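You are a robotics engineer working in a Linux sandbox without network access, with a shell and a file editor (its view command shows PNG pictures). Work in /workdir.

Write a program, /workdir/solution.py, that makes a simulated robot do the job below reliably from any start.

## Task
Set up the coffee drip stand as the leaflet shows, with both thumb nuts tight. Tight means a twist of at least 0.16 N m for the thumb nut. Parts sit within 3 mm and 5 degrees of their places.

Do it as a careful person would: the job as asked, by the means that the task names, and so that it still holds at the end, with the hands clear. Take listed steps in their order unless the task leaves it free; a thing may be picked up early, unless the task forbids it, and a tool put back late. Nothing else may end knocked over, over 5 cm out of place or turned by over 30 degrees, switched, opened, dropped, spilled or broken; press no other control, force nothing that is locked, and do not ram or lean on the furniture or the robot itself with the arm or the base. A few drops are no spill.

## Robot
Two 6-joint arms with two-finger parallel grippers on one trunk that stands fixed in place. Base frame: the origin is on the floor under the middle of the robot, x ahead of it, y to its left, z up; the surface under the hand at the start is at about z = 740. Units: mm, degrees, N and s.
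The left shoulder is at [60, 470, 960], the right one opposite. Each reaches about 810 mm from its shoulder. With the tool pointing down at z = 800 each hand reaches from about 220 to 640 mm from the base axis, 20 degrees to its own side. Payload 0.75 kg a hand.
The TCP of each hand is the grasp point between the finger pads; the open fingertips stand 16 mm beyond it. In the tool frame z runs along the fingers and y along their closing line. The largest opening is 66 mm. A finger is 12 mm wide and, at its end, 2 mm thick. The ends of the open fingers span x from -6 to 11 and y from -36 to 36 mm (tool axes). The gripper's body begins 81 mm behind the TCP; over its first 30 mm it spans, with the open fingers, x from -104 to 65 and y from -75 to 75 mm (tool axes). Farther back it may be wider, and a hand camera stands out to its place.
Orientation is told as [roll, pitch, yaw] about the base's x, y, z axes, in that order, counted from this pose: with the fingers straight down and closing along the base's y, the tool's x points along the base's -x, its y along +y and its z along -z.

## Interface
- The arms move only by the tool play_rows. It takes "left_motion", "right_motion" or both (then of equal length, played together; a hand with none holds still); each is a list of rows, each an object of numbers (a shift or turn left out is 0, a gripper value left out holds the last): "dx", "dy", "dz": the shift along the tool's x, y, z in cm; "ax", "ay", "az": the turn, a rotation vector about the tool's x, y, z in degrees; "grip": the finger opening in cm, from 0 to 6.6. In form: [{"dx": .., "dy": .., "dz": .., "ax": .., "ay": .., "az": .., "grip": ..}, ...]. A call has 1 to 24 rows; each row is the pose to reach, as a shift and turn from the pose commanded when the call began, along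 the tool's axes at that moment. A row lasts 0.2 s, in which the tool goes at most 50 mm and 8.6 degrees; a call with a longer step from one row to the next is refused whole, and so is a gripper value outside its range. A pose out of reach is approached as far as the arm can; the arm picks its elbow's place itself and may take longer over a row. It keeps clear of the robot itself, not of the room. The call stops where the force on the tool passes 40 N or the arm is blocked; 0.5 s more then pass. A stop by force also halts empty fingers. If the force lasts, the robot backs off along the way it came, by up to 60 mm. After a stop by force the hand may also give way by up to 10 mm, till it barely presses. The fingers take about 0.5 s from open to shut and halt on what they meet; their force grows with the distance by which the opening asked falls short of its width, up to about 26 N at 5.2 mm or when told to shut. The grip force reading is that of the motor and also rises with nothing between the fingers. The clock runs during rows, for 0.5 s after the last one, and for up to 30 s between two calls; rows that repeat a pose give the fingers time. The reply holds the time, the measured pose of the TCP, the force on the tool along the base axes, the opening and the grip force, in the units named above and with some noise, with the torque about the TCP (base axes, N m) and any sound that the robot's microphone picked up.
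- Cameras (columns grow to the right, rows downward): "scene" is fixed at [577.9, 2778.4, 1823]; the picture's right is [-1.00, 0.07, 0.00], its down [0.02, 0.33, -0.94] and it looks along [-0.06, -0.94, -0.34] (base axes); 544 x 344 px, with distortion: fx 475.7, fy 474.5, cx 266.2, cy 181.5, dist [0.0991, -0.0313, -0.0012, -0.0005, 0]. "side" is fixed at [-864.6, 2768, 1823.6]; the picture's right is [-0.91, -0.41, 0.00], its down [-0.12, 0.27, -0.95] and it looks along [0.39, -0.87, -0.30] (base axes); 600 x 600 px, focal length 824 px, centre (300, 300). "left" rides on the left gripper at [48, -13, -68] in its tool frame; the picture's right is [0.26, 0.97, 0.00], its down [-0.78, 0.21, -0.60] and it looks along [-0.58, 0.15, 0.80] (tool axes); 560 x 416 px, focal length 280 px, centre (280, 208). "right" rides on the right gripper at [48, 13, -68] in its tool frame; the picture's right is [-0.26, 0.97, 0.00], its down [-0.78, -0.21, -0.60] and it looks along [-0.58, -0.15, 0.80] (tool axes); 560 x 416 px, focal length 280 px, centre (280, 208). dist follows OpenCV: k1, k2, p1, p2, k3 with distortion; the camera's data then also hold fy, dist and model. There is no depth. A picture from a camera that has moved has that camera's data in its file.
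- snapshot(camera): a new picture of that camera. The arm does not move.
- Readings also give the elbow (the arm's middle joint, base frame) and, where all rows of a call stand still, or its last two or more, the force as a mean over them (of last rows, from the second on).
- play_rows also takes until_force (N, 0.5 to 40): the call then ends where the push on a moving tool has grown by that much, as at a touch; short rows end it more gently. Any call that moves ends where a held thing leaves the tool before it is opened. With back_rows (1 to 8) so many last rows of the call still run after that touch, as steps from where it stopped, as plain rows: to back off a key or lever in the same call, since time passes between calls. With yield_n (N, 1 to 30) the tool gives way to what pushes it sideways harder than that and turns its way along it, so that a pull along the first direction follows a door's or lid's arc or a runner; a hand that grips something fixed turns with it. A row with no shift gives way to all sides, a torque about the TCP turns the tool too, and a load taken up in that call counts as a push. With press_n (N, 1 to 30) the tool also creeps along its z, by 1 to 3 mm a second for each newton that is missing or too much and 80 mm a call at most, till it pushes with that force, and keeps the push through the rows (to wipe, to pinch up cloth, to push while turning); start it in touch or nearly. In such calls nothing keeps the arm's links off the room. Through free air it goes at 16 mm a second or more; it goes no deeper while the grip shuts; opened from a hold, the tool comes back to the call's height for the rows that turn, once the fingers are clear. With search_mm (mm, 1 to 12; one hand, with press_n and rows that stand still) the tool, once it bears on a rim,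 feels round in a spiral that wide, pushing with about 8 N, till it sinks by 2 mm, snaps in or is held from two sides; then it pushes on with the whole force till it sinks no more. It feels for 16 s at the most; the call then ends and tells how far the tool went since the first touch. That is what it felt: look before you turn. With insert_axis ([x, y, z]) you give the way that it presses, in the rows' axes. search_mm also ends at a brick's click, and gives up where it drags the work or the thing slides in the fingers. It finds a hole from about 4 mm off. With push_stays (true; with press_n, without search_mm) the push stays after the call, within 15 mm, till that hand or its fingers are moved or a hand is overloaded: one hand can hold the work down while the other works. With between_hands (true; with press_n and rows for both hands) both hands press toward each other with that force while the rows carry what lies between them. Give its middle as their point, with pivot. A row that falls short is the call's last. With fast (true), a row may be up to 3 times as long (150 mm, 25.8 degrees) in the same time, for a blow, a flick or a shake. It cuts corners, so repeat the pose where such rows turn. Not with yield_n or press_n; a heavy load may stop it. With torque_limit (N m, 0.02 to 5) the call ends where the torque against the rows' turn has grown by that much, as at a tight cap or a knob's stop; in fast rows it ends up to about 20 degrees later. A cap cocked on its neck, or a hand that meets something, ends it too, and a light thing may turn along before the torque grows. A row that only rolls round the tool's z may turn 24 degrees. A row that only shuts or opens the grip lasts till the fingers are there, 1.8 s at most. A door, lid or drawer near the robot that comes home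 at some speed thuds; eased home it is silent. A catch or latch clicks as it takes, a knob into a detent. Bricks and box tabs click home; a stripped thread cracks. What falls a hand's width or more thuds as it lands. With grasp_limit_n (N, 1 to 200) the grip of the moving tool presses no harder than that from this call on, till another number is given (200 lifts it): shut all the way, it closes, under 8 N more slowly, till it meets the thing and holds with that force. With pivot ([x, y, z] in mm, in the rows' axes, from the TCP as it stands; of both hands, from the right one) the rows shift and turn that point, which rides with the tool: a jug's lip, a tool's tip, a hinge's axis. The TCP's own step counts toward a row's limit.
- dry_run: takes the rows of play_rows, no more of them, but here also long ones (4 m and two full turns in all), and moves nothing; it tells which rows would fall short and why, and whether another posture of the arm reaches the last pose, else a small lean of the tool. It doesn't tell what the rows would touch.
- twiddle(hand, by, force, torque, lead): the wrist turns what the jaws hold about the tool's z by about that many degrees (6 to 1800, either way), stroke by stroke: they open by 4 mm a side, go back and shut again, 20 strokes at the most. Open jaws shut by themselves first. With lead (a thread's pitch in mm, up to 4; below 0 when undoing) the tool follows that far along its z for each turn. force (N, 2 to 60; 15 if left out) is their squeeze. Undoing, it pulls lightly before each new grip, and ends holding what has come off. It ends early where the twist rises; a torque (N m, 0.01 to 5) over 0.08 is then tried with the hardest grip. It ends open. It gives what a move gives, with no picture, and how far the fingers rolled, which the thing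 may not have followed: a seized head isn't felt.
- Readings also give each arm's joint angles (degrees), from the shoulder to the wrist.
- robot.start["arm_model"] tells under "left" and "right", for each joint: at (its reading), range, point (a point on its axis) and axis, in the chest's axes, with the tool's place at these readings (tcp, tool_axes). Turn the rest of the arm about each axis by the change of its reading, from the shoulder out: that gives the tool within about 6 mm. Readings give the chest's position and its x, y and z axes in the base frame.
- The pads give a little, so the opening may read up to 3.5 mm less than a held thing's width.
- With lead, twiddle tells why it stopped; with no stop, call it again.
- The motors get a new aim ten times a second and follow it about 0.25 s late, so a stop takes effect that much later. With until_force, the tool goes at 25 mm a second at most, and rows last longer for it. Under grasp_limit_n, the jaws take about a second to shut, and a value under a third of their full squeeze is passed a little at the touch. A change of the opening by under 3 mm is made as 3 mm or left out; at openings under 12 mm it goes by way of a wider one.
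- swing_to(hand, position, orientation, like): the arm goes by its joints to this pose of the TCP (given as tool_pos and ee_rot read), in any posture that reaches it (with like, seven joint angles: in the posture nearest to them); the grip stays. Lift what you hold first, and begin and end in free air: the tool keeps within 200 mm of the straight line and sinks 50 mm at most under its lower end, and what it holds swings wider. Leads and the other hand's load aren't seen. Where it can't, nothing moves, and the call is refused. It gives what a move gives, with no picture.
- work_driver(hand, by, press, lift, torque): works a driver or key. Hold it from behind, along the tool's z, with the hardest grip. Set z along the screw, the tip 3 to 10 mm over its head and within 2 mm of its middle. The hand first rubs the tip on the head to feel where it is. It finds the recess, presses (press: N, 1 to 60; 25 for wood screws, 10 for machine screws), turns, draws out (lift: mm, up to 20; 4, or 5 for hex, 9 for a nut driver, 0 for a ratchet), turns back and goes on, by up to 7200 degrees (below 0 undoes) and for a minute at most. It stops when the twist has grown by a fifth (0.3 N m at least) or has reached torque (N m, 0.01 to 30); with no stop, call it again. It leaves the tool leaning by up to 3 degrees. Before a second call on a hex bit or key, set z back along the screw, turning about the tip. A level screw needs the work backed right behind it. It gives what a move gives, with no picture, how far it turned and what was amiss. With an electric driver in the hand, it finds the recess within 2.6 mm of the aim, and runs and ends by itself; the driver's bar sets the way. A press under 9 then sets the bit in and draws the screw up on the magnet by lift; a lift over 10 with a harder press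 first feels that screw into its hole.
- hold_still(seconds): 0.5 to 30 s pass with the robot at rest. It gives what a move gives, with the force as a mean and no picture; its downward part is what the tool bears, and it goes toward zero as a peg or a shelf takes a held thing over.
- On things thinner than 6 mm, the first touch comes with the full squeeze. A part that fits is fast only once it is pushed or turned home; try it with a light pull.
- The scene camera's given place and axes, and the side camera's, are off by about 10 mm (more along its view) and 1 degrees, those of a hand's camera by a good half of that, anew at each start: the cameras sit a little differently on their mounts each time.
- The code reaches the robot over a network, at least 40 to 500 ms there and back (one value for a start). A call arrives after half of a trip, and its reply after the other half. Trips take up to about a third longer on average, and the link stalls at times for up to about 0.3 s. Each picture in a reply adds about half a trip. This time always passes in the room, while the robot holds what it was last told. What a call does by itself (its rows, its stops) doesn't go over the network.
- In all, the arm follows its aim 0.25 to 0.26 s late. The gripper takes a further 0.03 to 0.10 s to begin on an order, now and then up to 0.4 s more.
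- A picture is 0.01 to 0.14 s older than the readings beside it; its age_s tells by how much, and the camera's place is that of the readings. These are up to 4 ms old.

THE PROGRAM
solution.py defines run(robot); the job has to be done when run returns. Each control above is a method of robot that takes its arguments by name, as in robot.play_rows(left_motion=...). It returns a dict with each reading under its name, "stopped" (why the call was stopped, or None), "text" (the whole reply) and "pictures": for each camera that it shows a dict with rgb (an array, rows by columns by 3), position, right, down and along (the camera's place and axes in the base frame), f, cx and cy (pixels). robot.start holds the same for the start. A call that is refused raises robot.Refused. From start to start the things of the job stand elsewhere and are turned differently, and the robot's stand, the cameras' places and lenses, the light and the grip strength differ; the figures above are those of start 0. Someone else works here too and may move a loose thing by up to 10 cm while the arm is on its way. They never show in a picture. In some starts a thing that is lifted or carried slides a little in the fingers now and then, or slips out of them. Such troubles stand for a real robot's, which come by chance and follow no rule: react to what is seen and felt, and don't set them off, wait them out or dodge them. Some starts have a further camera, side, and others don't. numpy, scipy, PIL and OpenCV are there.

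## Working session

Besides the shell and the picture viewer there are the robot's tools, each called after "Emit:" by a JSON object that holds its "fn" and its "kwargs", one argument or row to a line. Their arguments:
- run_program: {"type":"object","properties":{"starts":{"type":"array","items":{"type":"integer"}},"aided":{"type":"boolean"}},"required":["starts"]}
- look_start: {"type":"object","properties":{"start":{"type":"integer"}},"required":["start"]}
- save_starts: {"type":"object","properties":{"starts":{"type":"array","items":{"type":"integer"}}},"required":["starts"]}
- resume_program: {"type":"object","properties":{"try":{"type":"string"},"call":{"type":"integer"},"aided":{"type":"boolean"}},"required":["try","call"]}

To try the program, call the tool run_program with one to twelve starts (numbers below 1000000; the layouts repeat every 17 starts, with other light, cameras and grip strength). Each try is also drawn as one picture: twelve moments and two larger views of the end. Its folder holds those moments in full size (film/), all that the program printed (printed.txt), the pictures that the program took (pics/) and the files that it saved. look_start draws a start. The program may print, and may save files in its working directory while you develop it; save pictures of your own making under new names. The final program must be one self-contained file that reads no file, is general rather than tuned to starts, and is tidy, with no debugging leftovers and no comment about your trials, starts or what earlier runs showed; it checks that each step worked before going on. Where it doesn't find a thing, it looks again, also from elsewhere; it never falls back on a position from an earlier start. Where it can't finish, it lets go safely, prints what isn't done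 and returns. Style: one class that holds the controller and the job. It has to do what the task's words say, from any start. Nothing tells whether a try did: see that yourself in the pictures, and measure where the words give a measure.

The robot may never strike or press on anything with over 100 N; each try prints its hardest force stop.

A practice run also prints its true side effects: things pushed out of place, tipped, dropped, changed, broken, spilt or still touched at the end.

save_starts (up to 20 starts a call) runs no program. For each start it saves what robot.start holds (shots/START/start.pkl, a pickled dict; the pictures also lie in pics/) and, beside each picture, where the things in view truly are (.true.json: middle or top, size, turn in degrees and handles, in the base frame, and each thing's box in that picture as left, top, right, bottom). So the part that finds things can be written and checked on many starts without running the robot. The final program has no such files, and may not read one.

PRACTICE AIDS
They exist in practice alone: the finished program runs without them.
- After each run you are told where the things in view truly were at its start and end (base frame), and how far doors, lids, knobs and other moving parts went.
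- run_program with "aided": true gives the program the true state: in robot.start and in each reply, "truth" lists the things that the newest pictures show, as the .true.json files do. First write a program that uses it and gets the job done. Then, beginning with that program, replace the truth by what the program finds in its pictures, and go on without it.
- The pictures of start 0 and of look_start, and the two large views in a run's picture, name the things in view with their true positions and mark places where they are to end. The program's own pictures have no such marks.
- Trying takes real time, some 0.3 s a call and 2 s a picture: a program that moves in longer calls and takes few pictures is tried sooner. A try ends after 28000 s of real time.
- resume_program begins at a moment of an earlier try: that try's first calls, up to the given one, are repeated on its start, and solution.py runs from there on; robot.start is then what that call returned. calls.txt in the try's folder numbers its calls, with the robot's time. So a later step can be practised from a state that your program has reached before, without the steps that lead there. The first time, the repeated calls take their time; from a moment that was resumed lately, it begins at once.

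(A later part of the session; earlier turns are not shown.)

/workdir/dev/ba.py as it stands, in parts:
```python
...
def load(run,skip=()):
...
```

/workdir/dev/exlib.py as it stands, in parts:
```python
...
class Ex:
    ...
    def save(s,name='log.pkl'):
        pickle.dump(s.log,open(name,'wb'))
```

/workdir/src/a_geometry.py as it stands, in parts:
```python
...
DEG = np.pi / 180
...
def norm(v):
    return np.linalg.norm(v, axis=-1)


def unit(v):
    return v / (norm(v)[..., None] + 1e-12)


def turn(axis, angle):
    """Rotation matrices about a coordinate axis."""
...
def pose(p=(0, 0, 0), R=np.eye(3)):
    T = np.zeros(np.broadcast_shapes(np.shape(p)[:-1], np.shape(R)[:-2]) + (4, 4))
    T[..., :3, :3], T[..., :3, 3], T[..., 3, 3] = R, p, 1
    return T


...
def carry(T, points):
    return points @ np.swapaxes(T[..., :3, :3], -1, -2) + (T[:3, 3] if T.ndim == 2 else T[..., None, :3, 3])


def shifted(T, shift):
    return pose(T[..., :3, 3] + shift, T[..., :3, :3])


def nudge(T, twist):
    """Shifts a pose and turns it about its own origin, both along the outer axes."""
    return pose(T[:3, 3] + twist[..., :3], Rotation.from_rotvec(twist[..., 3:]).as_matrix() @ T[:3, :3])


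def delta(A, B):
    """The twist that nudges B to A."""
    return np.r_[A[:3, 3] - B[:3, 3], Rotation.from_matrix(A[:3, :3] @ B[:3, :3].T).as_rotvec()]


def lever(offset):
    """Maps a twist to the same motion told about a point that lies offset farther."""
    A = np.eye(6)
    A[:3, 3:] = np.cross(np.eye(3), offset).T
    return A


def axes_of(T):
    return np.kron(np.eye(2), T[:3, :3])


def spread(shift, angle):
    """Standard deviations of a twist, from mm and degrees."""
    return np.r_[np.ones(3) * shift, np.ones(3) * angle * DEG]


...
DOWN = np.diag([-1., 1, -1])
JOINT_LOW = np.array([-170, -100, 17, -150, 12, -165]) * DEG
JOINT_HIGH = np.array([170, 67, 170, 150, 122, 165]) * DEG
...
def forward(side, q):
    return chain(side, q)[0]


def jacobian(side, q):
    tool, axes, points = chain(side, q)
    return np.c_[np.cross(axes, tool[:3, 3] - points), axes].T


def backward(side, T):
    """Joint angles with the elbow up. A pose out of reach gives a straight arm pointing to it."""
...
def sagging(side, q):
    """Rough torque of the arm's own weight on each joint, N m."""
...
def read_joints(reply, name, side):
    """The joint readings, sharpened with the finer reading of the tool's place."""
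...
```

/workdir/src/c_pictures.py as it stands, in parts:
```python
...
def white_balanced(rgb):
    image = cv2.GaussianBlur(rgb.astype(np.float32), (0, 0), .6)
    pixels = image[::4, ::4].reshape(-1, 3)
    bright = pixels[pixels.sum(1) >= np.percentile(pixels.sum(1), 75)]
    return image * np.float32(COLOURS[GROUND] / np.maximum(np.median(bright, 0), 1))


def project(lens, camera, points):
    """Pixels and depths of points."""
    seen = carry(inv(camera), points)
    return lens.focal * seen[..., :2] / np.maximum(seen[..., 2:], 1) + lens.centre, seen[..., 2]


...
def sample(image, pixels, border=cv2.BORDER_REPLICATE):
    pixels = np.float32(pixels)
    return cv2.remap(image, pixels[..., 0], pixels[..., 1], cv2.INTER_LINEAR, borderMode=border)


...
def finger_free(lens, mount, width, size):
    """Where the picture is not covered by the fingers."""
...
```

View /workdir/v/a.png

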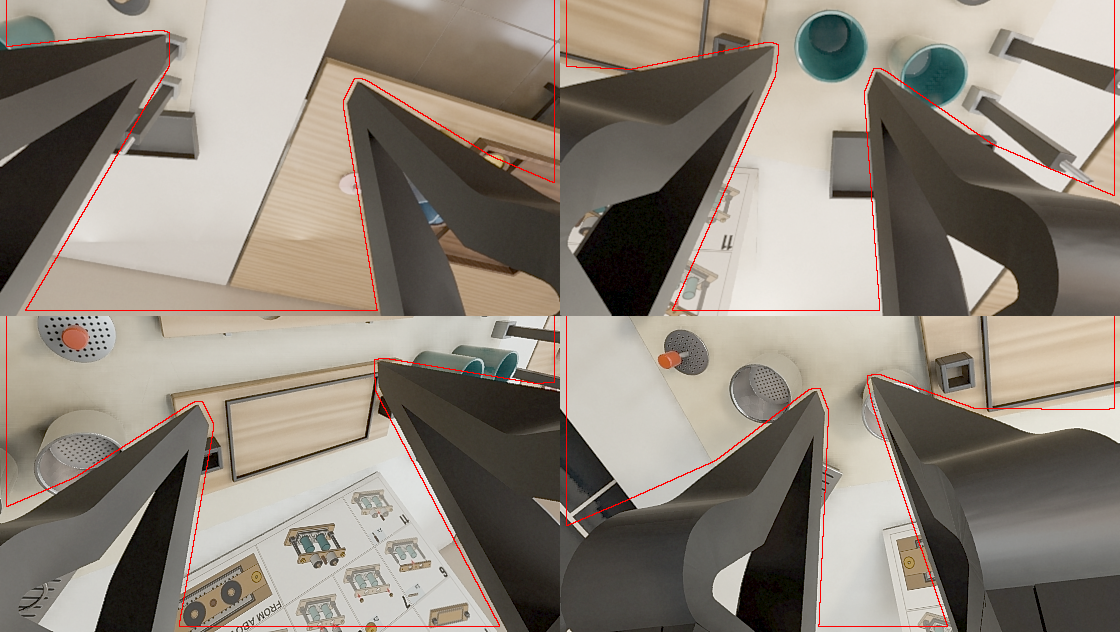

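```bash
cd /workdir/src; cat > f_class.py <<'E'
# ---------------------------------------------------------------- the controller and the job

class DripStand:
    def __init__(self, robot):
        self.robot, self.things, self.cov = robot, [], np.zeros((0, 0))
        self.arms = [self.make_arm('left', 1), self.make_arm('right', -1)]
        self.note(robot.start)
        for arm in self.arms:
            arm.aim, arm.seen_at = forward(arm.side, arm.q), arm.q

    def make_arm(self, name, side):
        picture = self.robot.start['pictures'][name]
        mount = pose([47.4, -12.3 * side, -67.8], Rotation.from_euler('ZXZ', [-90 - 14.83 * side, 36.64, 180], True).as_matrix())
        return Record(name=name, side=side, mount=mount, errors=np.zeros(24), states=self.add_states(ARM_ERRORS), load=None,
                      lens=Record(focal=picture['f'], centre=np.array([picture['cx'], picture['cy']]) - .5),
                      play=np.array([.2, .7, .6, .2, .4, .25]) * DEG, doubt=np.tile(np.diag([.4, .2]) ** 2 * DEG ** 2, (6, 1, 1)))

    def note(self, reply):
        self.reply = reply
        for arm in self.arms:
            arm.q, arm.width = read_joints(reply, arm.name, arm.side), reply[arm.name + '_width']

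E
cat > g_filter.py <<'E'
    # ------------------------------------------------------------ where things are

    def add_states(self, deviations):
        first = len(self.cov)
        self.cov = np.pad(self.cov, (0, len(deviations)))
        self.cov[first:, first:] = np.diag(deviations ** 2)
        return np.arange(first, len(self.cov))

    def add_thing(self, kind, T, deviations):
        thing = Record(kind=kind, shape=SHAPES[kind], pose=T, holder=None, states=self.add_states(deviations), misses=0, placed=False)
        self.things.append(thing)
        return thing

    def reset(self, thing, T, deviations):
        """Forgets what was known of a thing's pose."""
        thing.pose, thing.misses = T, 0
        self.cov[thing.states] = self.cov[:, thing.states] = 0
        self.loosen(thing, deviations)

    def loosen(self, thing, deviations):
        self.cov[thing.states, thing.states] += deviations ** 2

    def tool(self, arm, q=None):
        """The true pose of the tool at some joint readings."""
        q = arm.q if q is None else q
        offsets, sag, flange, slack = arm.errors.reshape(4, 6)
        T = forward(arm.side, q + offsets + sag * sagging(arm.side, q)) @ nudge(np.eye(4), flange)
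        return pose(T[..., :3, 3] + slack[:3], Rotation.from_rotvec(slack[3:]).as_matrix() @ T[..., :3, :3])

    def joints_for(self, arm, T):
        """The joint readings at which the tool truly has these poses."""
        offsets, sag, flange, slack = arm.errors.reshape(4, 6)
        T = pose(T[..., :3, 3] - slack[:3], Rotation.from_rotvec(-slack[3:]).as_matrix() @ T[..., :3, :3])
        q = backward(arm.side, T @ inv(nudge(np.eye(4), flange))) - offsets
        return q - sag * sagging(arm.side, q)

    def where(self, thing):
        return self.tool(thing.holder) @ thing.pose if thing.holder else thing.pose

    def bodies(self):
        return [(thing.shape, self.where(thing)) for thing in self.things]

    def tool_sensitivity(self, arm, q, point):
        """How a point that rides on the tool moves with the filter's states."""
        T, J, A = self.tool(arm, q), jacobian(arm.side, q + arm.errors[:6]), np.zeros((6, len(self.cov)))
        A[:, arm.states] = lever(point - T[:3, 3]) @ np.c_[J, J * sagging(arm.side, q), axes_of(T), np.eye(6)]
        return A

    def sensitivity(self, thing):
        """How a thing moves with the filter's states."""
        arm = thing.holder
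        A = self.tool_sensitivity(arm, arm.q, self.where(thing)[:3, 3]) if arm else np.zeros((6, len(self.cov)))
        A[:, thing.states] = axes_of(self.tool(arm)) if arm else np.eye(6)
        return A

    def refresh_slack(self, arm, q):
        """The error that the arm's model leaves out is another one in another posture."""
        kept, states = .98 * np.exp(-norm(q - arm.seen_at) / (25 * DEG)), arm.states[18:]
        arm.errors[18:] *= kept
        arm.seen_at = q
        self.cov[states] *= kept
        self.cov[:, states] *= kept
        self.cov[states, states] += (1 - kept ** 2) * ARM_ERRORS[18:] ** 2

    def hand_over(self, thing, holder):
        """From now on the thing rides on this arm's tool, or with None stands by itself."""
        T, A, change = self.where(thing), self.sensitivity(thing), np.eye(len(self.cov))
        if holder:
            self.refresh_slack(holder, holder.q)
            A = axes_of(self.tool(holder)).T @ (A - self.tool_sensitivity(holder, holder.q, T[:3, 3]))
            T = inv(self.tool(holder)) @ T
            holder.load = thing
        if thing.holder:
            thing.holder.load = None
        change[thing.states] = A
        self.cov = change @ self.cov @ change.T
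        thing.pose, thing.holder = T, holder

    def correct(self, A, information, evidence):
        """Kalman update with a measurement of the twist A @ states, given in information form."""
        gain = self.cov @ A.T @ np.linalg.inv(np.eye(6) + information @ A @ self.cov @ A.T)
        step = gain @ evidence
        self.cov -= gain @ information @ A @ self.cov
        self.cov = (self.cov + self.cov.T) / 2
        for arm in self.arms:
            arm.errors += step[arm.states]
        for thing in self.things:
            thing.pose = nudge(thing.pose, step[thing.states])

    def snap(self, arm):
        image = white_balanced(self.robot.snapshot(camera=arm.name)['pictures'][arm.name]['rgb'])
        return Record(arm=arm, q=arm.q, width=arm.width, lens=arm.lens, image=image, soft=cv2.GaussianBlur(image, (0, 0), 1.5))

    def camera(self, view):
        return self.tool(view.arm, view.q) @ view.arm.mount

E
cat > h_motion.py <<'E'
    # ------------------------------------------------------------ moving

    def play(self, arm, aims, grip=None, **options):
        """Sends commanded poses, a row each. Tells whether they all ran."""
        poses = [arm.aim]
        for T in aims:
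            twist, start = delta(T, poses[-1]), poses[-1]
            count = int(max(norm(twist[:3]) / 48, norm(twist[3:]) / (8.2 * DEG))) + 1
            poses += [nudge(start, twist * (k + 1) / count) for k in range(count)]
        for first in range(1, len(poses), 24):
            rows = [dict(zip(('dx', 'dy', 'dz', 'ax', 'ay', 'az'), map(float, delta(inv(arm.aim) @ T, np.eye(4)) / spread(10, 1))))
                    for T in poses[first:first + 24]]
            if grip is not None:
                rows[0]['grip'] = float(np.clip(grip, 0, OPEN)) / 10
            self.note(self.robot.play_rows(**{arm.name + '_motion': rows}, **options))
            if self.reply['stopped'] or 'out of reach' in self.reply['text']:
                self.lose_aim(arm)
                return False
            arm.aim = poses[first + len(rows) - 1]
        return True

    def lose_aim(self, arm):
        arm.aim = forward(arm.side, arm.q)
        arm.doubt[:, 0, 0] += (.5 * DEG) ** 2

    def drive(self, arm, path, grip=None, free=True):
        """Follows joint readings, a row each. Each joint is led by the play that its friction gives it."""
        steps = np.diff(np.vstack([arm.q, path]), axis=0)
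        heading = np.sign(steps)
        led = path + heading * arm.play
        done = self.play(arm, forward(arm.side, np.vstack([led, led[-1], path[-1]])), grip)
        if done and free:
            self.learn_play(arm, path[-1], heading[-1], np.abs(steps).sum())
        return done

    def learn_play(self, arm, goal, heading, way):
        """Splits each joint's miss into an error of the commanded pose and an error of the play."""
        arm.doubt += np.diag([.02 * DEG + .002 * way, .02 * DEG + .0005 * way]) ** 2
        H = np.c_[np.ones(6), -heading][:, None]
        link = arm.doubt @ H.transpose(0, 2, 1)
        gain = link / (H @ link + (.08 * DEG) ** 2)
        arm.doubt -= gain @ H @ arm.doubt
        offset, more = gain[..., 0].T * np.clip(arm.q - goal, -DEG, DEG)
        arm.aim, arm.play = forward(arm.side, goal + offset), np.clip(arm.play + more, 0, 1.5 * DEG)

    def move(self, arm, goal, pace=20., grip=None, free=True):
        """Takes the tool straight to a true pose, at about pace mm a row."""
        start = self.tool(arm)
        twist = delta(goal, start)
        shares = eased(max(norm(twist[:3]) / pace, norm(twist[3:]) / (5 * DEG)))
        return self.drive(arm, self.joints_for(arm, nudge(start, shares * twist)), grip, free)

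    def swing(self, arm, stops, grip=None):
        """Takes the arm through a list of joint readings."""
        return self.drive(arm, joint_path(arm.side, [arm.q] + list(stops)), grip)

E
cat > e_consts.py <<'E'
# ---------------------------------------------------------------- paths and poses

# What an arm's readings may be wrong by: joint offsets, sag per N m, the hand's seat, and all the rest.
ARM_ERRORS = np.r_[np.full(6, 2.2 * DEG), np.array([0, .1, .2, .5, .5, 0]) * DEG, spread(.7, .3), spread(.8, .15)]


def eased(rows):
    """Shares of a way, a row each, that start and end gently."""
    s = np.linspace(0, 1, int(rows) + 2)[1:, None]
    return s * s * (3 - 2 * s)


def joint_path(side, stops):
    fine = np.concatenate([np.linspace(a, b, 20, endpoint=False) for a, b in zip(stops, stops[1:])] + [stops[-1:]])
    rows = np.maximum(norm(np.diff(forward(side, fine)[:, :3, 3], axis=0)) / 28, norm(np.diff(fine, axis=0)) / (7 * DEG))
    rows = np.r_[0, np.cumsum(rows + 1e-9)]
    return np.stack([np.interp(eased(rows[-1])[:, 0] * rows[-1], rows, joint) for joint in fine.T], 1)


def hand_pose(point, heading=0., lean=0.):
    """The tool pointing down, leant so that the fingers point along heading, with the camera on the near side."""
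    return pose(point, turn(Z, heading) @ turn(Y, -lean) @ DOWN)


E
cat > ../dev/hook1.py <<'E'
import pickle
class Logged:
    def __init__(s,r): s.r=r; s.start=r.start; s.Refused=r.Refused; s.log=[('start',{},r.start)]
    def __getattr__(s,n):
        def f(**kw):
            rep=getattr(s.r,n)(**kw); s.log.append((n,kw,rep)); return rep
        return f
def run(robot):
    r=Logged(robot); j=DripStand(r); out=open('out.txt','w'); L,R=j.arms
    np.set_printoptions(precision=2,suppress=True,linewidth=200)
    def rep(tag,a,T): print(tag,a.name,'t',j.reply['t'],delta(j.tool(a),T)/spread(1,1),'dq',(a.q-j.joints_for(a,T))/DEG,'play',a.play/DEG,j.reply['stopped'],file=out)
    def go(a,T): j.swing(a,[j.joints_for(a,T)]); rep('swing',a,T)
    try:
        for a in j.arms: go(a,hand_pose([300,400*a.side,1060]))
        for a in j.arms:
            s=a.side
            for x,y,z,hd,ln in((310,400,1010,0,-8),(290,230,1010,-10,-8),(400,90,1000,-30,0),(480,190,1020,-5,5),(560,300,1020,0,15),(460,420,1030,10,0)):
                go(a,hand_pose([x,y*s,z],hd*s*DEG,ln*DEG)); j.snap(a)
            go(a,hand_pose([300,400*s,1060]))
        if EXTRA:
            rng=np.random.default_rng(0)
            for T0 in(hand_pose([500,-150,950],.6,.3),hand_pose([380,-350,930],0,0)):
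                go(R,T0)
                for k in range(5):
                    T=shifted(T0,np.r_[rng.normal(0,4,2),-30]); j.move(R,T,10); rep('down',R,T)
                    for i in range(3):
                        if i==2: T=shifted(T,np.r_[rng.normal(0,1,2),0])
                        j.move(R,T); rep(' again',R,T)
                    j.note(r.hold_still(seconds=2)); rep(' hold',R,T)
                    j.move(R,T0,10); rep('up',R,T0)
            go(R,hand_pose([420,-20,1000],0,0))
            for T in(hand_pose([420,270,1030],-90*DEG,50*DEG),hand_pose([330,200,1000],-60*DEG,55*DEG)):
                go(L,T); j.snap(L)
            go(R,hand_pose([420,-20,1000],90*DEG,0)); j.snap(L)
            go(L,hand_pose([300,400,1060]))
            T=hand_pose([400,-200,1000]); j.note(r.swing_to(hand='right',position=[400,-200,1000],orientation=[0,0,0])); R.aim=T; rep('swing_to',R,T); print(j.reply['text'][:300],file=out)
            j.move(R,shifted(T,[0,0,-20])); rep('after',R,shifted(T,[0,0,-20]))
    finally: pickle.dump(r.log,open('log.pkl','wb')); out.close()
E
cat > ../build.sh <<'E'
#!/bin/bash
# usage: build.sh [hook files...]
cd /workdir; cat src/[a-y]_*.py > solution.py
if [ $# -eq 0 ]; then cat src/z_run.py >> solution.py; else for f in "$@"; do cat $f >> solution.py; done; fi
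python3 -c "import ast;ast.parse(open('/workdir/solution.py').read())" && wc -l solution.py
E
chmod +x ../build.sh; echo "EXTRA=True" > ../dev/flag.py; ../build.sh dev/hook1.py dev/flag.py
```

```text
682 solution.py
```

Emit:
{"fn": "run_program", "kwargs": {
  "starts": [6],
  "aided": true
}}

```text
start 6: the program ran to its end; ended at 167 s after 100 calls; force stops 0; side effects: none; picture: runs/007_start6/film.png
truly, at the start (base frame, mm): drip pan middle [682.0, 255.0, 757.0], turned -90.0 degrees; drip grid middle [747.0, -361.0, 762.0], turned -125.0 degrees; stand bridge middle [468.0, -35.0, 762.0], turned -90.0 degrees; coffee brush middle [470.0, -410.0, 787.0], turned -90.0 degrees; coffee beaker middle [574.0, 195.0, 785.0], turned 91.0 degrees; filter cup middle [580.0, -245.0, 777.0], turned -90.0 degrees; press disc middle [451.0, -235.0, 767.0], turned -102.0 degrees; filter lid middle [490.0, -325.0, 761.0], turned -90.0 degrees; stand post middle [530.0, 365.0, 825.0], turned -90.0 degrees; coffee beaker middle [443.0, 394.0, 785.0], turned 123.0 degrees; filter cup middle [580.0, -333.0, 777.0], turned -90.0 degrees; press disc middle [463.0, -478.0, 764.0], turned -134.0 degrees; filter lid middle [456.0, 260.0, 761.0], turned -80.0 degrees; stand post middle [595.0, 365.0, 825.0], turned -90.0 degrees; thumb nut middle [501.0, 152.0, 755.0], turned -49.0 degrees; thumb nut middle [413.0, 148.0, 753.0], turned -87.0 degrees
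truly, at the end (base frame, mm): drip pan middle [682.0, 255.0, 757.0], turned -90.0 degrees; drip grid middle [747.0, -361.0, 762.0], turned -125.0 degrees; stand bridge middle [468.0, -35.0, 762.0], turned -90.0 degrees; coffee brush middle [470.0, -410.0, 787.0], turned -90.0 degrees; coffee beaker middle [574.0, 195.0, 785.0], turned 91.0 degrees; filter cup middle [580.0, -245.0, 777.0], turned -90.0 degrees; press disc middle [451.0, -235.0, 767.0], turned -102.0 degrees; filter lid middle [490.0, -325.0, 761.0], turned -90.0 degrees; stand post middle [530.0, 365.0, 825.0], turned -90.0 degrees; coffee beaker middle [443.0, 394.0, 785.0], turned 123.0 degrees; filter cup middle [580.0, -333.0, 777.0], turned -90.0 degrees; press disc middle [463.0, -478.0, 764.0], turned -134.0 degrees; filter lid middle [456.0, 260.0, 761.0], turned -80.0 degrees; stand post middle [595.0, 365.0, 825.0], turned -90.0 degrees; thumb nut middle [501.0, 152.0, 755.0], turned -49.0 degrees; thumb nut middle [413.0, 148.0, 753.0], turned -87.0 degrees
```

```bash
cd /workdir; cut -c1-150 runs/007_start6/out.txt | awk 'NR<6 || (NR>14 && NR<48) || NR>76'; python3 - <<'E'
import pickle,numpy as np
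from PIL import Image
L=pickle.load(open('/workdir/runs/007_start6/log.pkl','rb'))
V=[list(r['pictures'].values())[0]['rgb'] for n,k,r in L if n=='snapshot']
g=lambda a:(255*(a/255.)**.6).astype(np.uint8)
Image.fromarray(np.hstack([g(v)[::-1,::-1] for v in V[12:15]])).save('/workdir/v/a.png')
Image.fromarray(np.vstack([np.hstack([g(v)[:300][::-1,::-1] for v in V[i:i+3]]) for i in(0,3,6,9)])).resize((1260,900)).save('/workdir/v/b.png')
E
```

```text
swing left t 3.0 [-1.18 -0.14 -2.2  -0.53  0.7  -0.04] dq [-0.46  0.15  0.3   0.7   0.08 -0.5 ] play [0.13 0.72 0.55 0.09 0.39 0.17] None
swing right t 6.2 [-0.03 -0.49 -3.01  0.5   0.4   0.09] dq [-0.57  0.14  0.46  0.59 -0.35 -0.67] play [0.11 0.72 0.53 0.29 0.35 0.15] None
swing left t 7.6 [ 0.4   0.67  1.18 -0.38 -0.59 -0.26] dq [-0.28 -0.44  0.14  0.15 -0.35 -0.59] play [0.1  0.93 0.54 0.07 0.23 0.1 ] None
swing left t 10.2 [ 1.1   0.75  0.07  0.44 -0.18  0.19] dq [ 0.02  0.15 -0.2  -0.42  0.2   0.31] play [0.09 0.91 0.45 0.11 0.19 0.  ] None
swing left t 13.1 [ 2.34  0.39 -1.77  0.38  0.07  0.09] dq [-0.14  0.64 -0.75 -0.21  0.44 -0.07] play [0.1  0.85 0.37 0.03 0.15 0.  ] None
swing right t 35.6 [ 0.88  0.88  2.61  0.79 -0.84  0.12] dq [-0.23 -0.47  0.14  0.68 -0.59 -0.4 ] play [0.   1.1  0.22 0.01 0.14 0.  ] None
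swing right t 37.9 [-0.94 -1.1   3.45  0.4  -0.65 -0.29] dq [-0.34 -0.72 -0.06  0.2   0.05 -0.05] play [0.1  1.03 0.23 0.05 0.14 0.  ] None
swing right t 41.5 [-1.81 -1.61 -6.7  -0.91  0.8   0.15] dq [ 0.06  0.55  0.16 -0.25  0.47 -0.04] play [0.09 0.93 0.26 0.03 0.21 0.  ] None
down right t 43.1 [ 0.15  0.39 -1.1  -0.06 -0.13 -0.2 ] dq [ 0.1   0.1   0.07 -0.25 -0.23  0.39] play [0.14 0.92 0.23 0.14 0.19 0.03] None
 again right t 44.3 [-0.15  0.14 -1.07 -0.09 -0.03 -0.08] dq [ 0.07  0.07  0.09 -0.16 -0.13  0.21] play [0.15 0.95 0.25 0.17 0.25 0.05] None
 again right t 45.5 [-0.66  0.35 -1.08  0.08  0.2   0.07] dq [-0.    0.06  0.08  0.24 -0.03 -0.14] play [0.15 0.96 0.27 0.13 0.25 0.03] None
 again right t 46.6 [-0.12 -0.14  0.01 -0.12 -0.02  0.2 ] dq [ 0.01 -0.   -0.01 -0.06  0.07 -0.18] play [0.15 0.96 0.27 0.11 0.24 0.11] None
 hold right t 49.2 [-0.03 -0.21 -0.07 -0.08 -0.05  0.14] dq [ 0.   -0.02  0.05 -0.06 -0.02 -0.13] play [0.15 0.96 0.27 0.11 0.24 0.11] None
up right t 51.0 [ 0.45 -0.21 -6.99 -0.52  0.52  0.02] dq [-0.01  0.82 -0.13 -0.11  0.05 -0.01] play [0.16 1.13 0.25 0.13 0.23 0.12] None
down right t 52.6 [ 0.89  0.18  1.59 -0.1  -0.05 -0.01] dq [-0.    0.08 -0.46 -0.12  0.4   0.04] play [0.16 1.12 0.38 0.1  0.34 0.11] None
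 again right t 53.8 [ 0.23  0.22 -1.06  0.13 -0.01 -0.12] dq [-0.02  0.07  0.1   0.07 -0.26  0.08] play [0.16 1.13 0.36 0.09 0.29 0.13] None
 again right t 55.0 [ 0.04 -0.12 -0.76 -0.13 -0.04  0.1 ] dq [ 0.02  0.06  0.04 -0.12 -0.06 -0.04] play [0.16 1.14 0.37 0.06 0.3  0.12] None
 again right t 56.2 [-1.13 -0.29  0.31 -0.04  0.24 -0.14] dq [ 0.03 -0.1   0.06  0.07  0.26  0.15] play [0.16 1.16 0.38 0.05 0.26 0.09] None
 hold right t 58.7 [-0.92 -0.19  0.71  0.    0.17 -0.14] dq [ 0.02 -0.12  0.04  0.06  0.23  0.15] play [0.16 1.16 0.38 0.05 0.26 0.09] None
up right t 60.3 [-1.03 -0.54 -2.31 -0.11  0.18 -0.05] dq [ 0.02 -0.    0.42  0.   -0.2   0.07] play [0.17 1.16 0.45 0.05 0.29 0.1 ] None
down right t 61.9 [ 0.06  0.06  0.43  0.09  0.02 -0.01] dq [-0.03 -0.03 -0.02  0.1   0.01 -0.05] play [0.16 1.17 0.45 0.04 0.29 0.09] None
 again right t 63.1 [-0.45  0.96  0.31  0.12 -0.   -0.04] dq [ 0.09 -0.02 -0.01  0.07 -0.05  0.11] play [0.14 1.18 0.46 0.05 0.28 0.07] None
 again right t 64.3 [-0.35 -0.9  -0.01 -0.11  0.17  0.02] dq [-0.07 -0.04  0.03  0.04  0.21 -0.11] play [0.13 1.18 0.45 0.06 0.23 0.05] None
 again right t 65.5 [ 0.69 -0.54 -0.5   0.06 -0.04 -0.06] dq [-0.1   0.04  0.06  0.04 -0.16 -0.05] play [0.15 1.19 0.44 0.07 0.2  0.06] None
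 hold right t 68.0 [ 0.55 -0.58 -0.5   0.09 -0.07 -0.06] dq [-0.1  -0.01  0.15  0.04 -0.25 -0.05] play [0.15 1.19 0.44 0.07 0.2  0.06] None
up right t 69.9 [-0.13 -0.04 -0.59  0.   -0.03 -0.09] dq [ 0.02 -0.02  0.15 -0.05 -0.15  0.13] play [0.15 1.19 0.48 0.06 0.23 0.03] None
down right t 71.6 [ 0.3  -0.73 -1.4  -0.01 -0.03  0.02] dq [-0.08  0.04  0.22  0.01 -0.27 -0.1 ] play [0.16 1.18 0.44 0.06 0.18 0.05] None
 again right t 72.8 [ 0.07  0.07 -0.28 -0.07 -0.04 -0.1 ] dq [ 0.05  0.04 -0.01 -0.15 -0.02  0.2 ] play [0.15 1.19 0.43 0.04 0.18 0.02] None
 again right t 74.2 [ 0.4   0.07 -0.09  0.08 -0.05 -0.05] dq [-0.03  0.02 -0.    0.03 -0.11  0.02] play [0.14 1.19 0.44 0.03 0.2  0.03] None
 again right t 75.4 [-0.04 -0.38 -1.62 -0.   -0.   -0.08] dq [-0.02  0.05  0.24 -0.02 -0.29  0.07] play [0.15 1.2  0.39 0.03 0.13 0.02] None
 hold right t 78.0 [-0.07 -0.31 -1.21  0.02 -0.03 -0.07] dq [-0.02  0.01  0.24 -0.02 -0.28  0.07] play [0.15 1.2  0.39 0.03 0.13 0.02] None
up right t 79.8 [-1.14  0.38  1.89  0.1   0.03  0.04] dq [ 0.07 -0.24  0.04  0.1   0.17  0.01] play [0.16 1.26 0.4  0.01 0.1  0.02] None
down right t 81.6 [-0.25  0.04  0.73 -0.02 -0.02  0.14] dq [ 0.02 -0.08 -0.01  0.01  0.09 -0.13] play [0.16 1.27 0.41 0.01 0.12 0.05] None
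 again right t 82.8 [-0.05 -0.48  0.22 -0.19 -0.   -0.22] dq [ 0.04 -0.01 -0.05 -0.26  0.17  0.35] play [0.17 1.27 0.41 0.   0.15 0.  ] None
 again right t 84.0 [ 0.29  0.16  0.65  0.05 -0.04 -0.15] dq [ 0.01 -0.01 -0.11 -0.04  0.06  0.17] play [0.17 1.27 0.43 0.01 0.16 0.04] None
 again right t 85.2 [ 0.3  -0.26  1.32  0.03 -0.08  0.14] dq [-0.05 -0.11 -0.06  0.04  0.09 -0.21] play [0.19 1.29 0.41 0.   0.14 0.  ] None
 hold right t 87.7 [ 0.57 -0.07  1.72  0.08 -0.16  0.14] dq [-0.05 -0.12 -0.11  0.03  0.05 -0.21] play [0.19 1.29 0.41 0.   0.14 0.  ] None
up right t 89.3 [ 0.52  0.49 -0.51  0.05 -0.08  0.13] dq [-0.    0.1  -0.05  0.04 -0.15 -0.15] play [0.19 1.32 0.4  0.   0.16 0.03] None
 hold right t 138.9 [ 0.45 -0.58  0.67  0.02 -0.1   0.01] dq [-0.11 -0.09 -0.03 -0.02  0.02 -0.11] play [0.15 1.06 0.43 0.04 0.23 0.1 ] None
up right t 140.6 [ 0.38  0.8  -0.89  0.01 -0.02  0.12] dq [ 0.1   0.17 -0.03  0.   -0.16 -0.02] play [0.18 1.1  0.43 0.04 0.26 0.09] None
swing right t 145.3 [ -9.93 -14.44 -11.89  -0.99  -0.09  -0.17] dq [ 0.11 -0.33  1.68 -0.74 -0.63  0.01] play [0.17 1.12 0.5  0.   0.31 0.09] None
swing left t 150.7 [-1.63  1.39 -5.89  0.53  0.95 -0.03] dq [-0.04  0.38  0.42 -0.47  0.08  0.22] play [0.08 0.99 0.31 0.05 0.16 0.02] None
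swing left t 154.1 [ 1.41  0.11  2.52  0.03 -0.77  0.17] dq [ 0.12 -0.24 -0.12 -0.07 -0.54 -0.21] play [0.05 0.94 0.34 0.05 0.12 0.07] None
swing right t 158.8 [-10.78 -13.4  -13.98  -0.83   0.37   0.01] dq [ 0.08 -0.03  1.5  -0.24 -0.59 -0.02] play [0.2  1.13 0.58 0.08 0.36 0.09] None
swing left t 164.1 [-0.72 -0.98 -0.72 -0.41 -0.01 -0.  ] dq [-0.05 -0.16  0.27  0.39 -0.23 -0.06] play [0.04 0.92 0.38 0.12 0.16 0.07] None
swing_to right t 166.3 [  0.1    1.38 -18.02  -1.51   1.79   0.53] dq [ 0.17  2.28  0.14 -0.08 -0.08 -0.35] play [0.2  1.13 0.58 0.08 0.36 0.09] None
t: 166.3
left_tool_pos: [299.3, 399.1, 1059.3]
left_ee_rot: [-0.4, -0.1, 0.0]
left_ft_force: [0.2, 0.2, 0.0]
left_ft_torque: [-0.04, 0.02, -0.01]
left_width: 66.0
left_finger_force: 0.0
left_joint angles: [16.2, -20.8, 0.0, 111.3, 0.4, 89.4, 16.2]
left_elbow: [11.1, 484.1, 1262.1]
right_tool_pos: [4
after right t 167.4 [ -0.8   -0.01 -12.21  -1.1    1.4    0.01] dq [0.06 1.52 0.13 0.01 0.12 0.05] play [0.21 1.5  0.52 0.08 0.41 0.07] None
```

View /workdir/v/a.png

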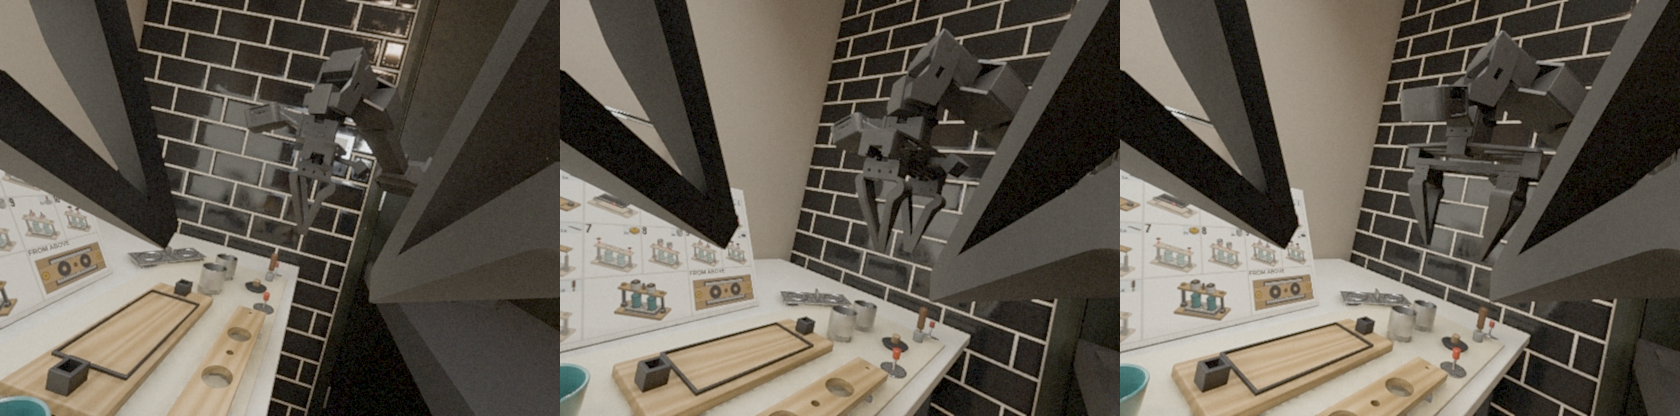

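View /workdir/v/b.png

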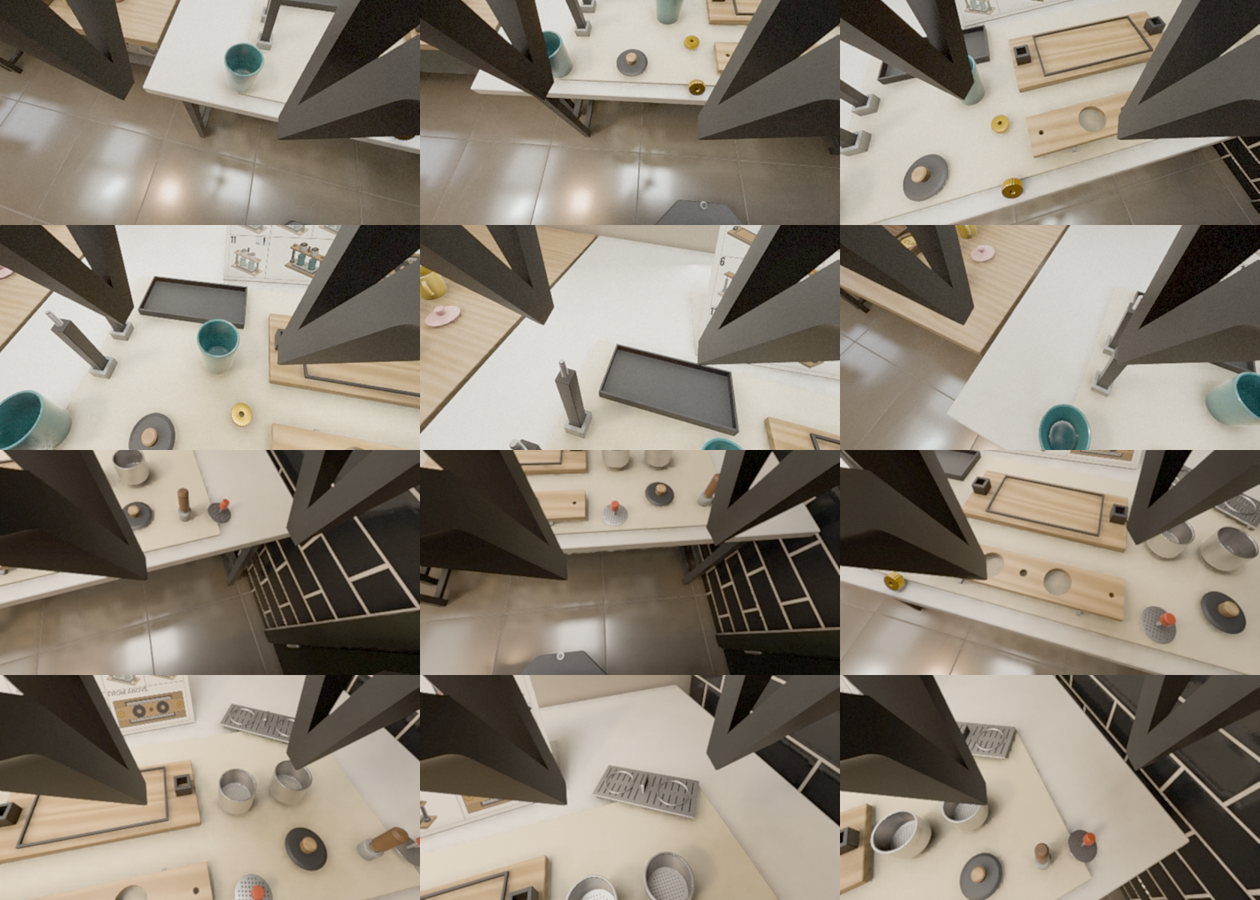

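```bash
cd /workdir; cat >> src/e_consts.py <<'E'
def viewing_pose(mount, point, distance, heading, lean):
    """A tool pose from which the point shows above the fingertips in the picture."""
    T = hand_pose(point, heading, lean)
    return shifted(T, -T[..., :3, :3] @ carry(mount, distance * unit(np.array([0, -.42, 1]))))


def strain(q):
    """How awkward a posture is: 0 when easy, infinite beyond the joints' ranges."""
    straight, flat, twisted = 45 * DEG - q[..., 2], 35 * DEG - q[..., 4], np.abs(q[..., 5]) - 100 * DEG
    cost = sum((np.maximum(excess, 0) / (15 * DEG)) ** 2 for excess in (straight, flat, twisted / 3, np.abs(q[..., 3]) - 60 * DEG))
    return np.where(((q > JOINT_LOW) & (q < JOINT_HIGH)).all(-1), cost, np.inf)


E
sed -i 's/JOINT_LOW = np.array(\[-170, -100, 17,/JOINT_LOW = np.array([-170, -100, 21,/' src/a_geometry.py
cat > dev/lib.py <<'E'
import pickle,time,glob,sys,json,os
for f in sorted(glob.glob('/workdir/src/[a-y]_*.py')): SRC=globals().get('SRC','')+open(f).read()
open('/tmp/main_.py','w').write(SRC); exec(compile(SRC,'/tmp/main_.py','exec'))
from PIL import Image
np.set_printoptions(precision=2,suppress=True,linewidth=200)
def sheet(ims,cols,name='a',scale=1):
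    H,W=ims[0].shape[:2]; rows=(len(ims)+cols-1)//cols; S=np.zeros((H*rows,W*cols,3),np.uint8)
    for k,im in enumerate(ims): S[k//cols*H:k//cols*H+H,k%cols*W:k%cols*W+W]=im
    Image.fromarray(cv2.resize(S,None,fx=scale,fy=scale,interpolation=cv2.INTER_AREA) if scale!=1 else S).save(f'/workdir/v/{name}.png')
def shown(image): return np.uint8(255*np.clip(image/1.1,0,1)**.7)
KIND={'drip pan':'pan','drip grid':'grid','stand bridge':'bridge','coffee brush':'brush','coffee beaker':'beaker','filter cup':'cup','press disc':'disc','filter lid':'lid','stand post':'post','thumb nut':'nut'}
BASES={**{s:(510,-35) for s in range(17)},0:(460,15),3:(460,15),1:(560,15),12:(560,15),16:(560,15),2:(560,-35),4:(510,-85),6:(610,-35),11:(510,-135)}
def layout(s):
    T={}
    for f in glob.glob(f'/workdir/shots/{s%17}/pics/000_*.true.json'):
        L=json.load(open(f)); L=L.get('things',L) if isinstance(L,dict) else L
        for t in L:
            if t['name'] in KIND: T[(KIND[t['name']],tuple(t['centre']))]=t
    return [dict(t,kind=k) for (k,c),t in sorted(T.items())]
def nominal(side): return pose([47.4,-12.3*side,-67.8],Rotation.from_euler('ZXZ',[-90-14.83*side,36.64,180],True).as_matrix())
LENS=Record(focal=279.8,centre=np.array([279.5,207.5]))
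E
cat > dev/t1.py <<'E'
exec(open('/workdir/dev/lib.py').read())
SURVEY=[(-150,130,-15),(-160,340,10),(-40,420,-20),(110,340,15),(100,170,-15),(-20,200,10)]
ims=[]
for b in((510,-35),(610,-35),(460,15),(510,-135)):
    g=np.stack(np.meshgrid(np.arange(-260,280,4.),np.arange(-520,520,4.),indexing='ij'),-1); P=np.c_[g.reshape(-1,2)+b,np.full(g[...,0].size,760)]; n=np.zeros(len(P))
    for side in(1,-1):
        M=nominal(side); free=finger_free(LENS,M,66,(416,560)); info=[]
        for x,y,hd,bb in [(0,0,-25,(510,-35))]+[(*s,b) for s in SURVEY]:
            T=viewing_pose(M,np.array([bb[0]+x,bb[1]+y*side,748]),340,hd*side*DEG,np.arange(-5,55,5)*DEG); c=strain(backward(side,T))+(np.arange(-5,55,5)/20)**2
            T=T[c.argmin()]; info.append((int(np.arange(-5,55,5)[c.argmin()]),int(T[2,3])))
            u,d=project(LENS,T@M,P); ray=unit(P-(T@M)[:3,3])
            n+=(sample(free,u.reshape(g.shape),cv2.BORDER_CONSTANT).ravel()>.9)&(d>0)&(ray[:,2]<-.6)
        print(b,side,info)
    im=np.array([(0,0,0),(200,0,0),(220,200,0),(0,170,0),(0,220,220)],np.uint8)[np.minimum(n,4).astype(int)].reshape(*g.shape[:2],3).copy()
    cv2.rectangle(im,(22,17),(237,97),(255,255,255)); ims.append(im[::-1,::-1])
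sheet(ims,2,scale=1.5)
E
python3 dev/t1.py
```

```text
(510, -35) 1 [(15, 993), (0, 1010), (0, 1010), (0, 1010), (5, 1006), (15, 993), (0, 1010)]
(510, -35) -1 [(10, 1000), (0, 1010), (0, 1010), (0, 1010), (5, 1006), (10, 1000), (0, 1010)]
(610, -35) 1 [(15, 993), (0, 1010), (0, 1010), (0, 1010), (20, 983), (20, 983), (10, 1000)]
(610, -35) -1 [(10, 1000), (0, 1010), (0, 1010), (0, 1010), (15, 993), (20, 983), (5, 1006)]
(460, 15) 1 [(15, 993), (0, 1010), (0, 1010), (0, 1010), (0, 1010), (5, 1006), (0, 1010)]
(460, 15) -1 [(10, 1000), (0, 1010), (0, 1010), (0, 1010), (0, 1010), (5, 1006), (0, 1010)]
(510, -135) 1 [(15, 993), (5, 1006), (0, 1010), (0, 1010), (15, 993), (20, 983), (10, 1000)]
(510, -135) -1 [(10, 1000), (0, 1010), (0, 1010), (0, 1010), (5, 1006), (5, 1006), (0, 1010)]
```

View /workdir/v/a.png

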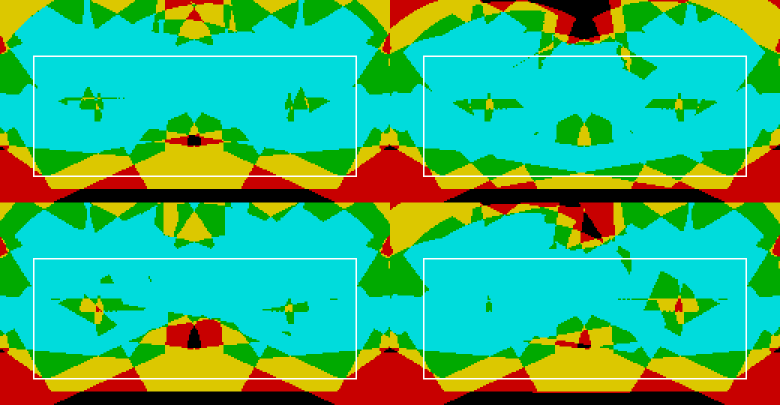

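```bash
cd /workdir; cat > dev/logged.py <<'E'
import pickle
class Logged:
    def __init__(s,r): s.r=r; s.start=r.start; s.Refused=r.Refused; s.log=[('start',{},r.start)]
    def __getattr__(s,n):
        def f(**kw):
            rep=getattr(s.r,n)(**kw); s.log.append((n,kw,rep)); return rep
        return f
E
cat > dev/hook2.py <<'E'
def run(robot):
    r=Logged(robot); j=DripStand(r); L,R=j.arms
    def go(a,T): j.swing(a,[j.joints_for(a,T)])
    def look(a,p,hd):
        lean=np.arange(-5,55,5); T=viewing_pose(a.mount,np.array(p,float),340,hd*a.side*DEG,lean*DEG)
        go(a,T[(strain(backward(a.side,T))+(lean/20)**2).argmin()]); j.snap(a)
    try:
        P=[t for t in robot.start['truth'] if t['name']=='stand post']; bx=min(t['centre'][0] for t in P)+80; by=P[0]['centre'][1]-400
        for a in j.arms: go(a,hand_pose([300,400*a.side,1060]))
        for a in j.arms:
            look(a,[510,-35,748],-25)
            for x,y,hd in[(-120,70,-5),(-170,300,10),(-40,420,-20),(110,340,15),(100,170,-15),(-30,180,10)]: look(a,[bx+x,by+y*a.side,748],hd)
            go(a,hand_pose([300,400*a.side,1060]))
    finally: pickle.dump(r.log,open('log.pkl','wb'))
E
./build.sh dev/logged.py dev/hook2.py
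```

```text
677 solution.py
```

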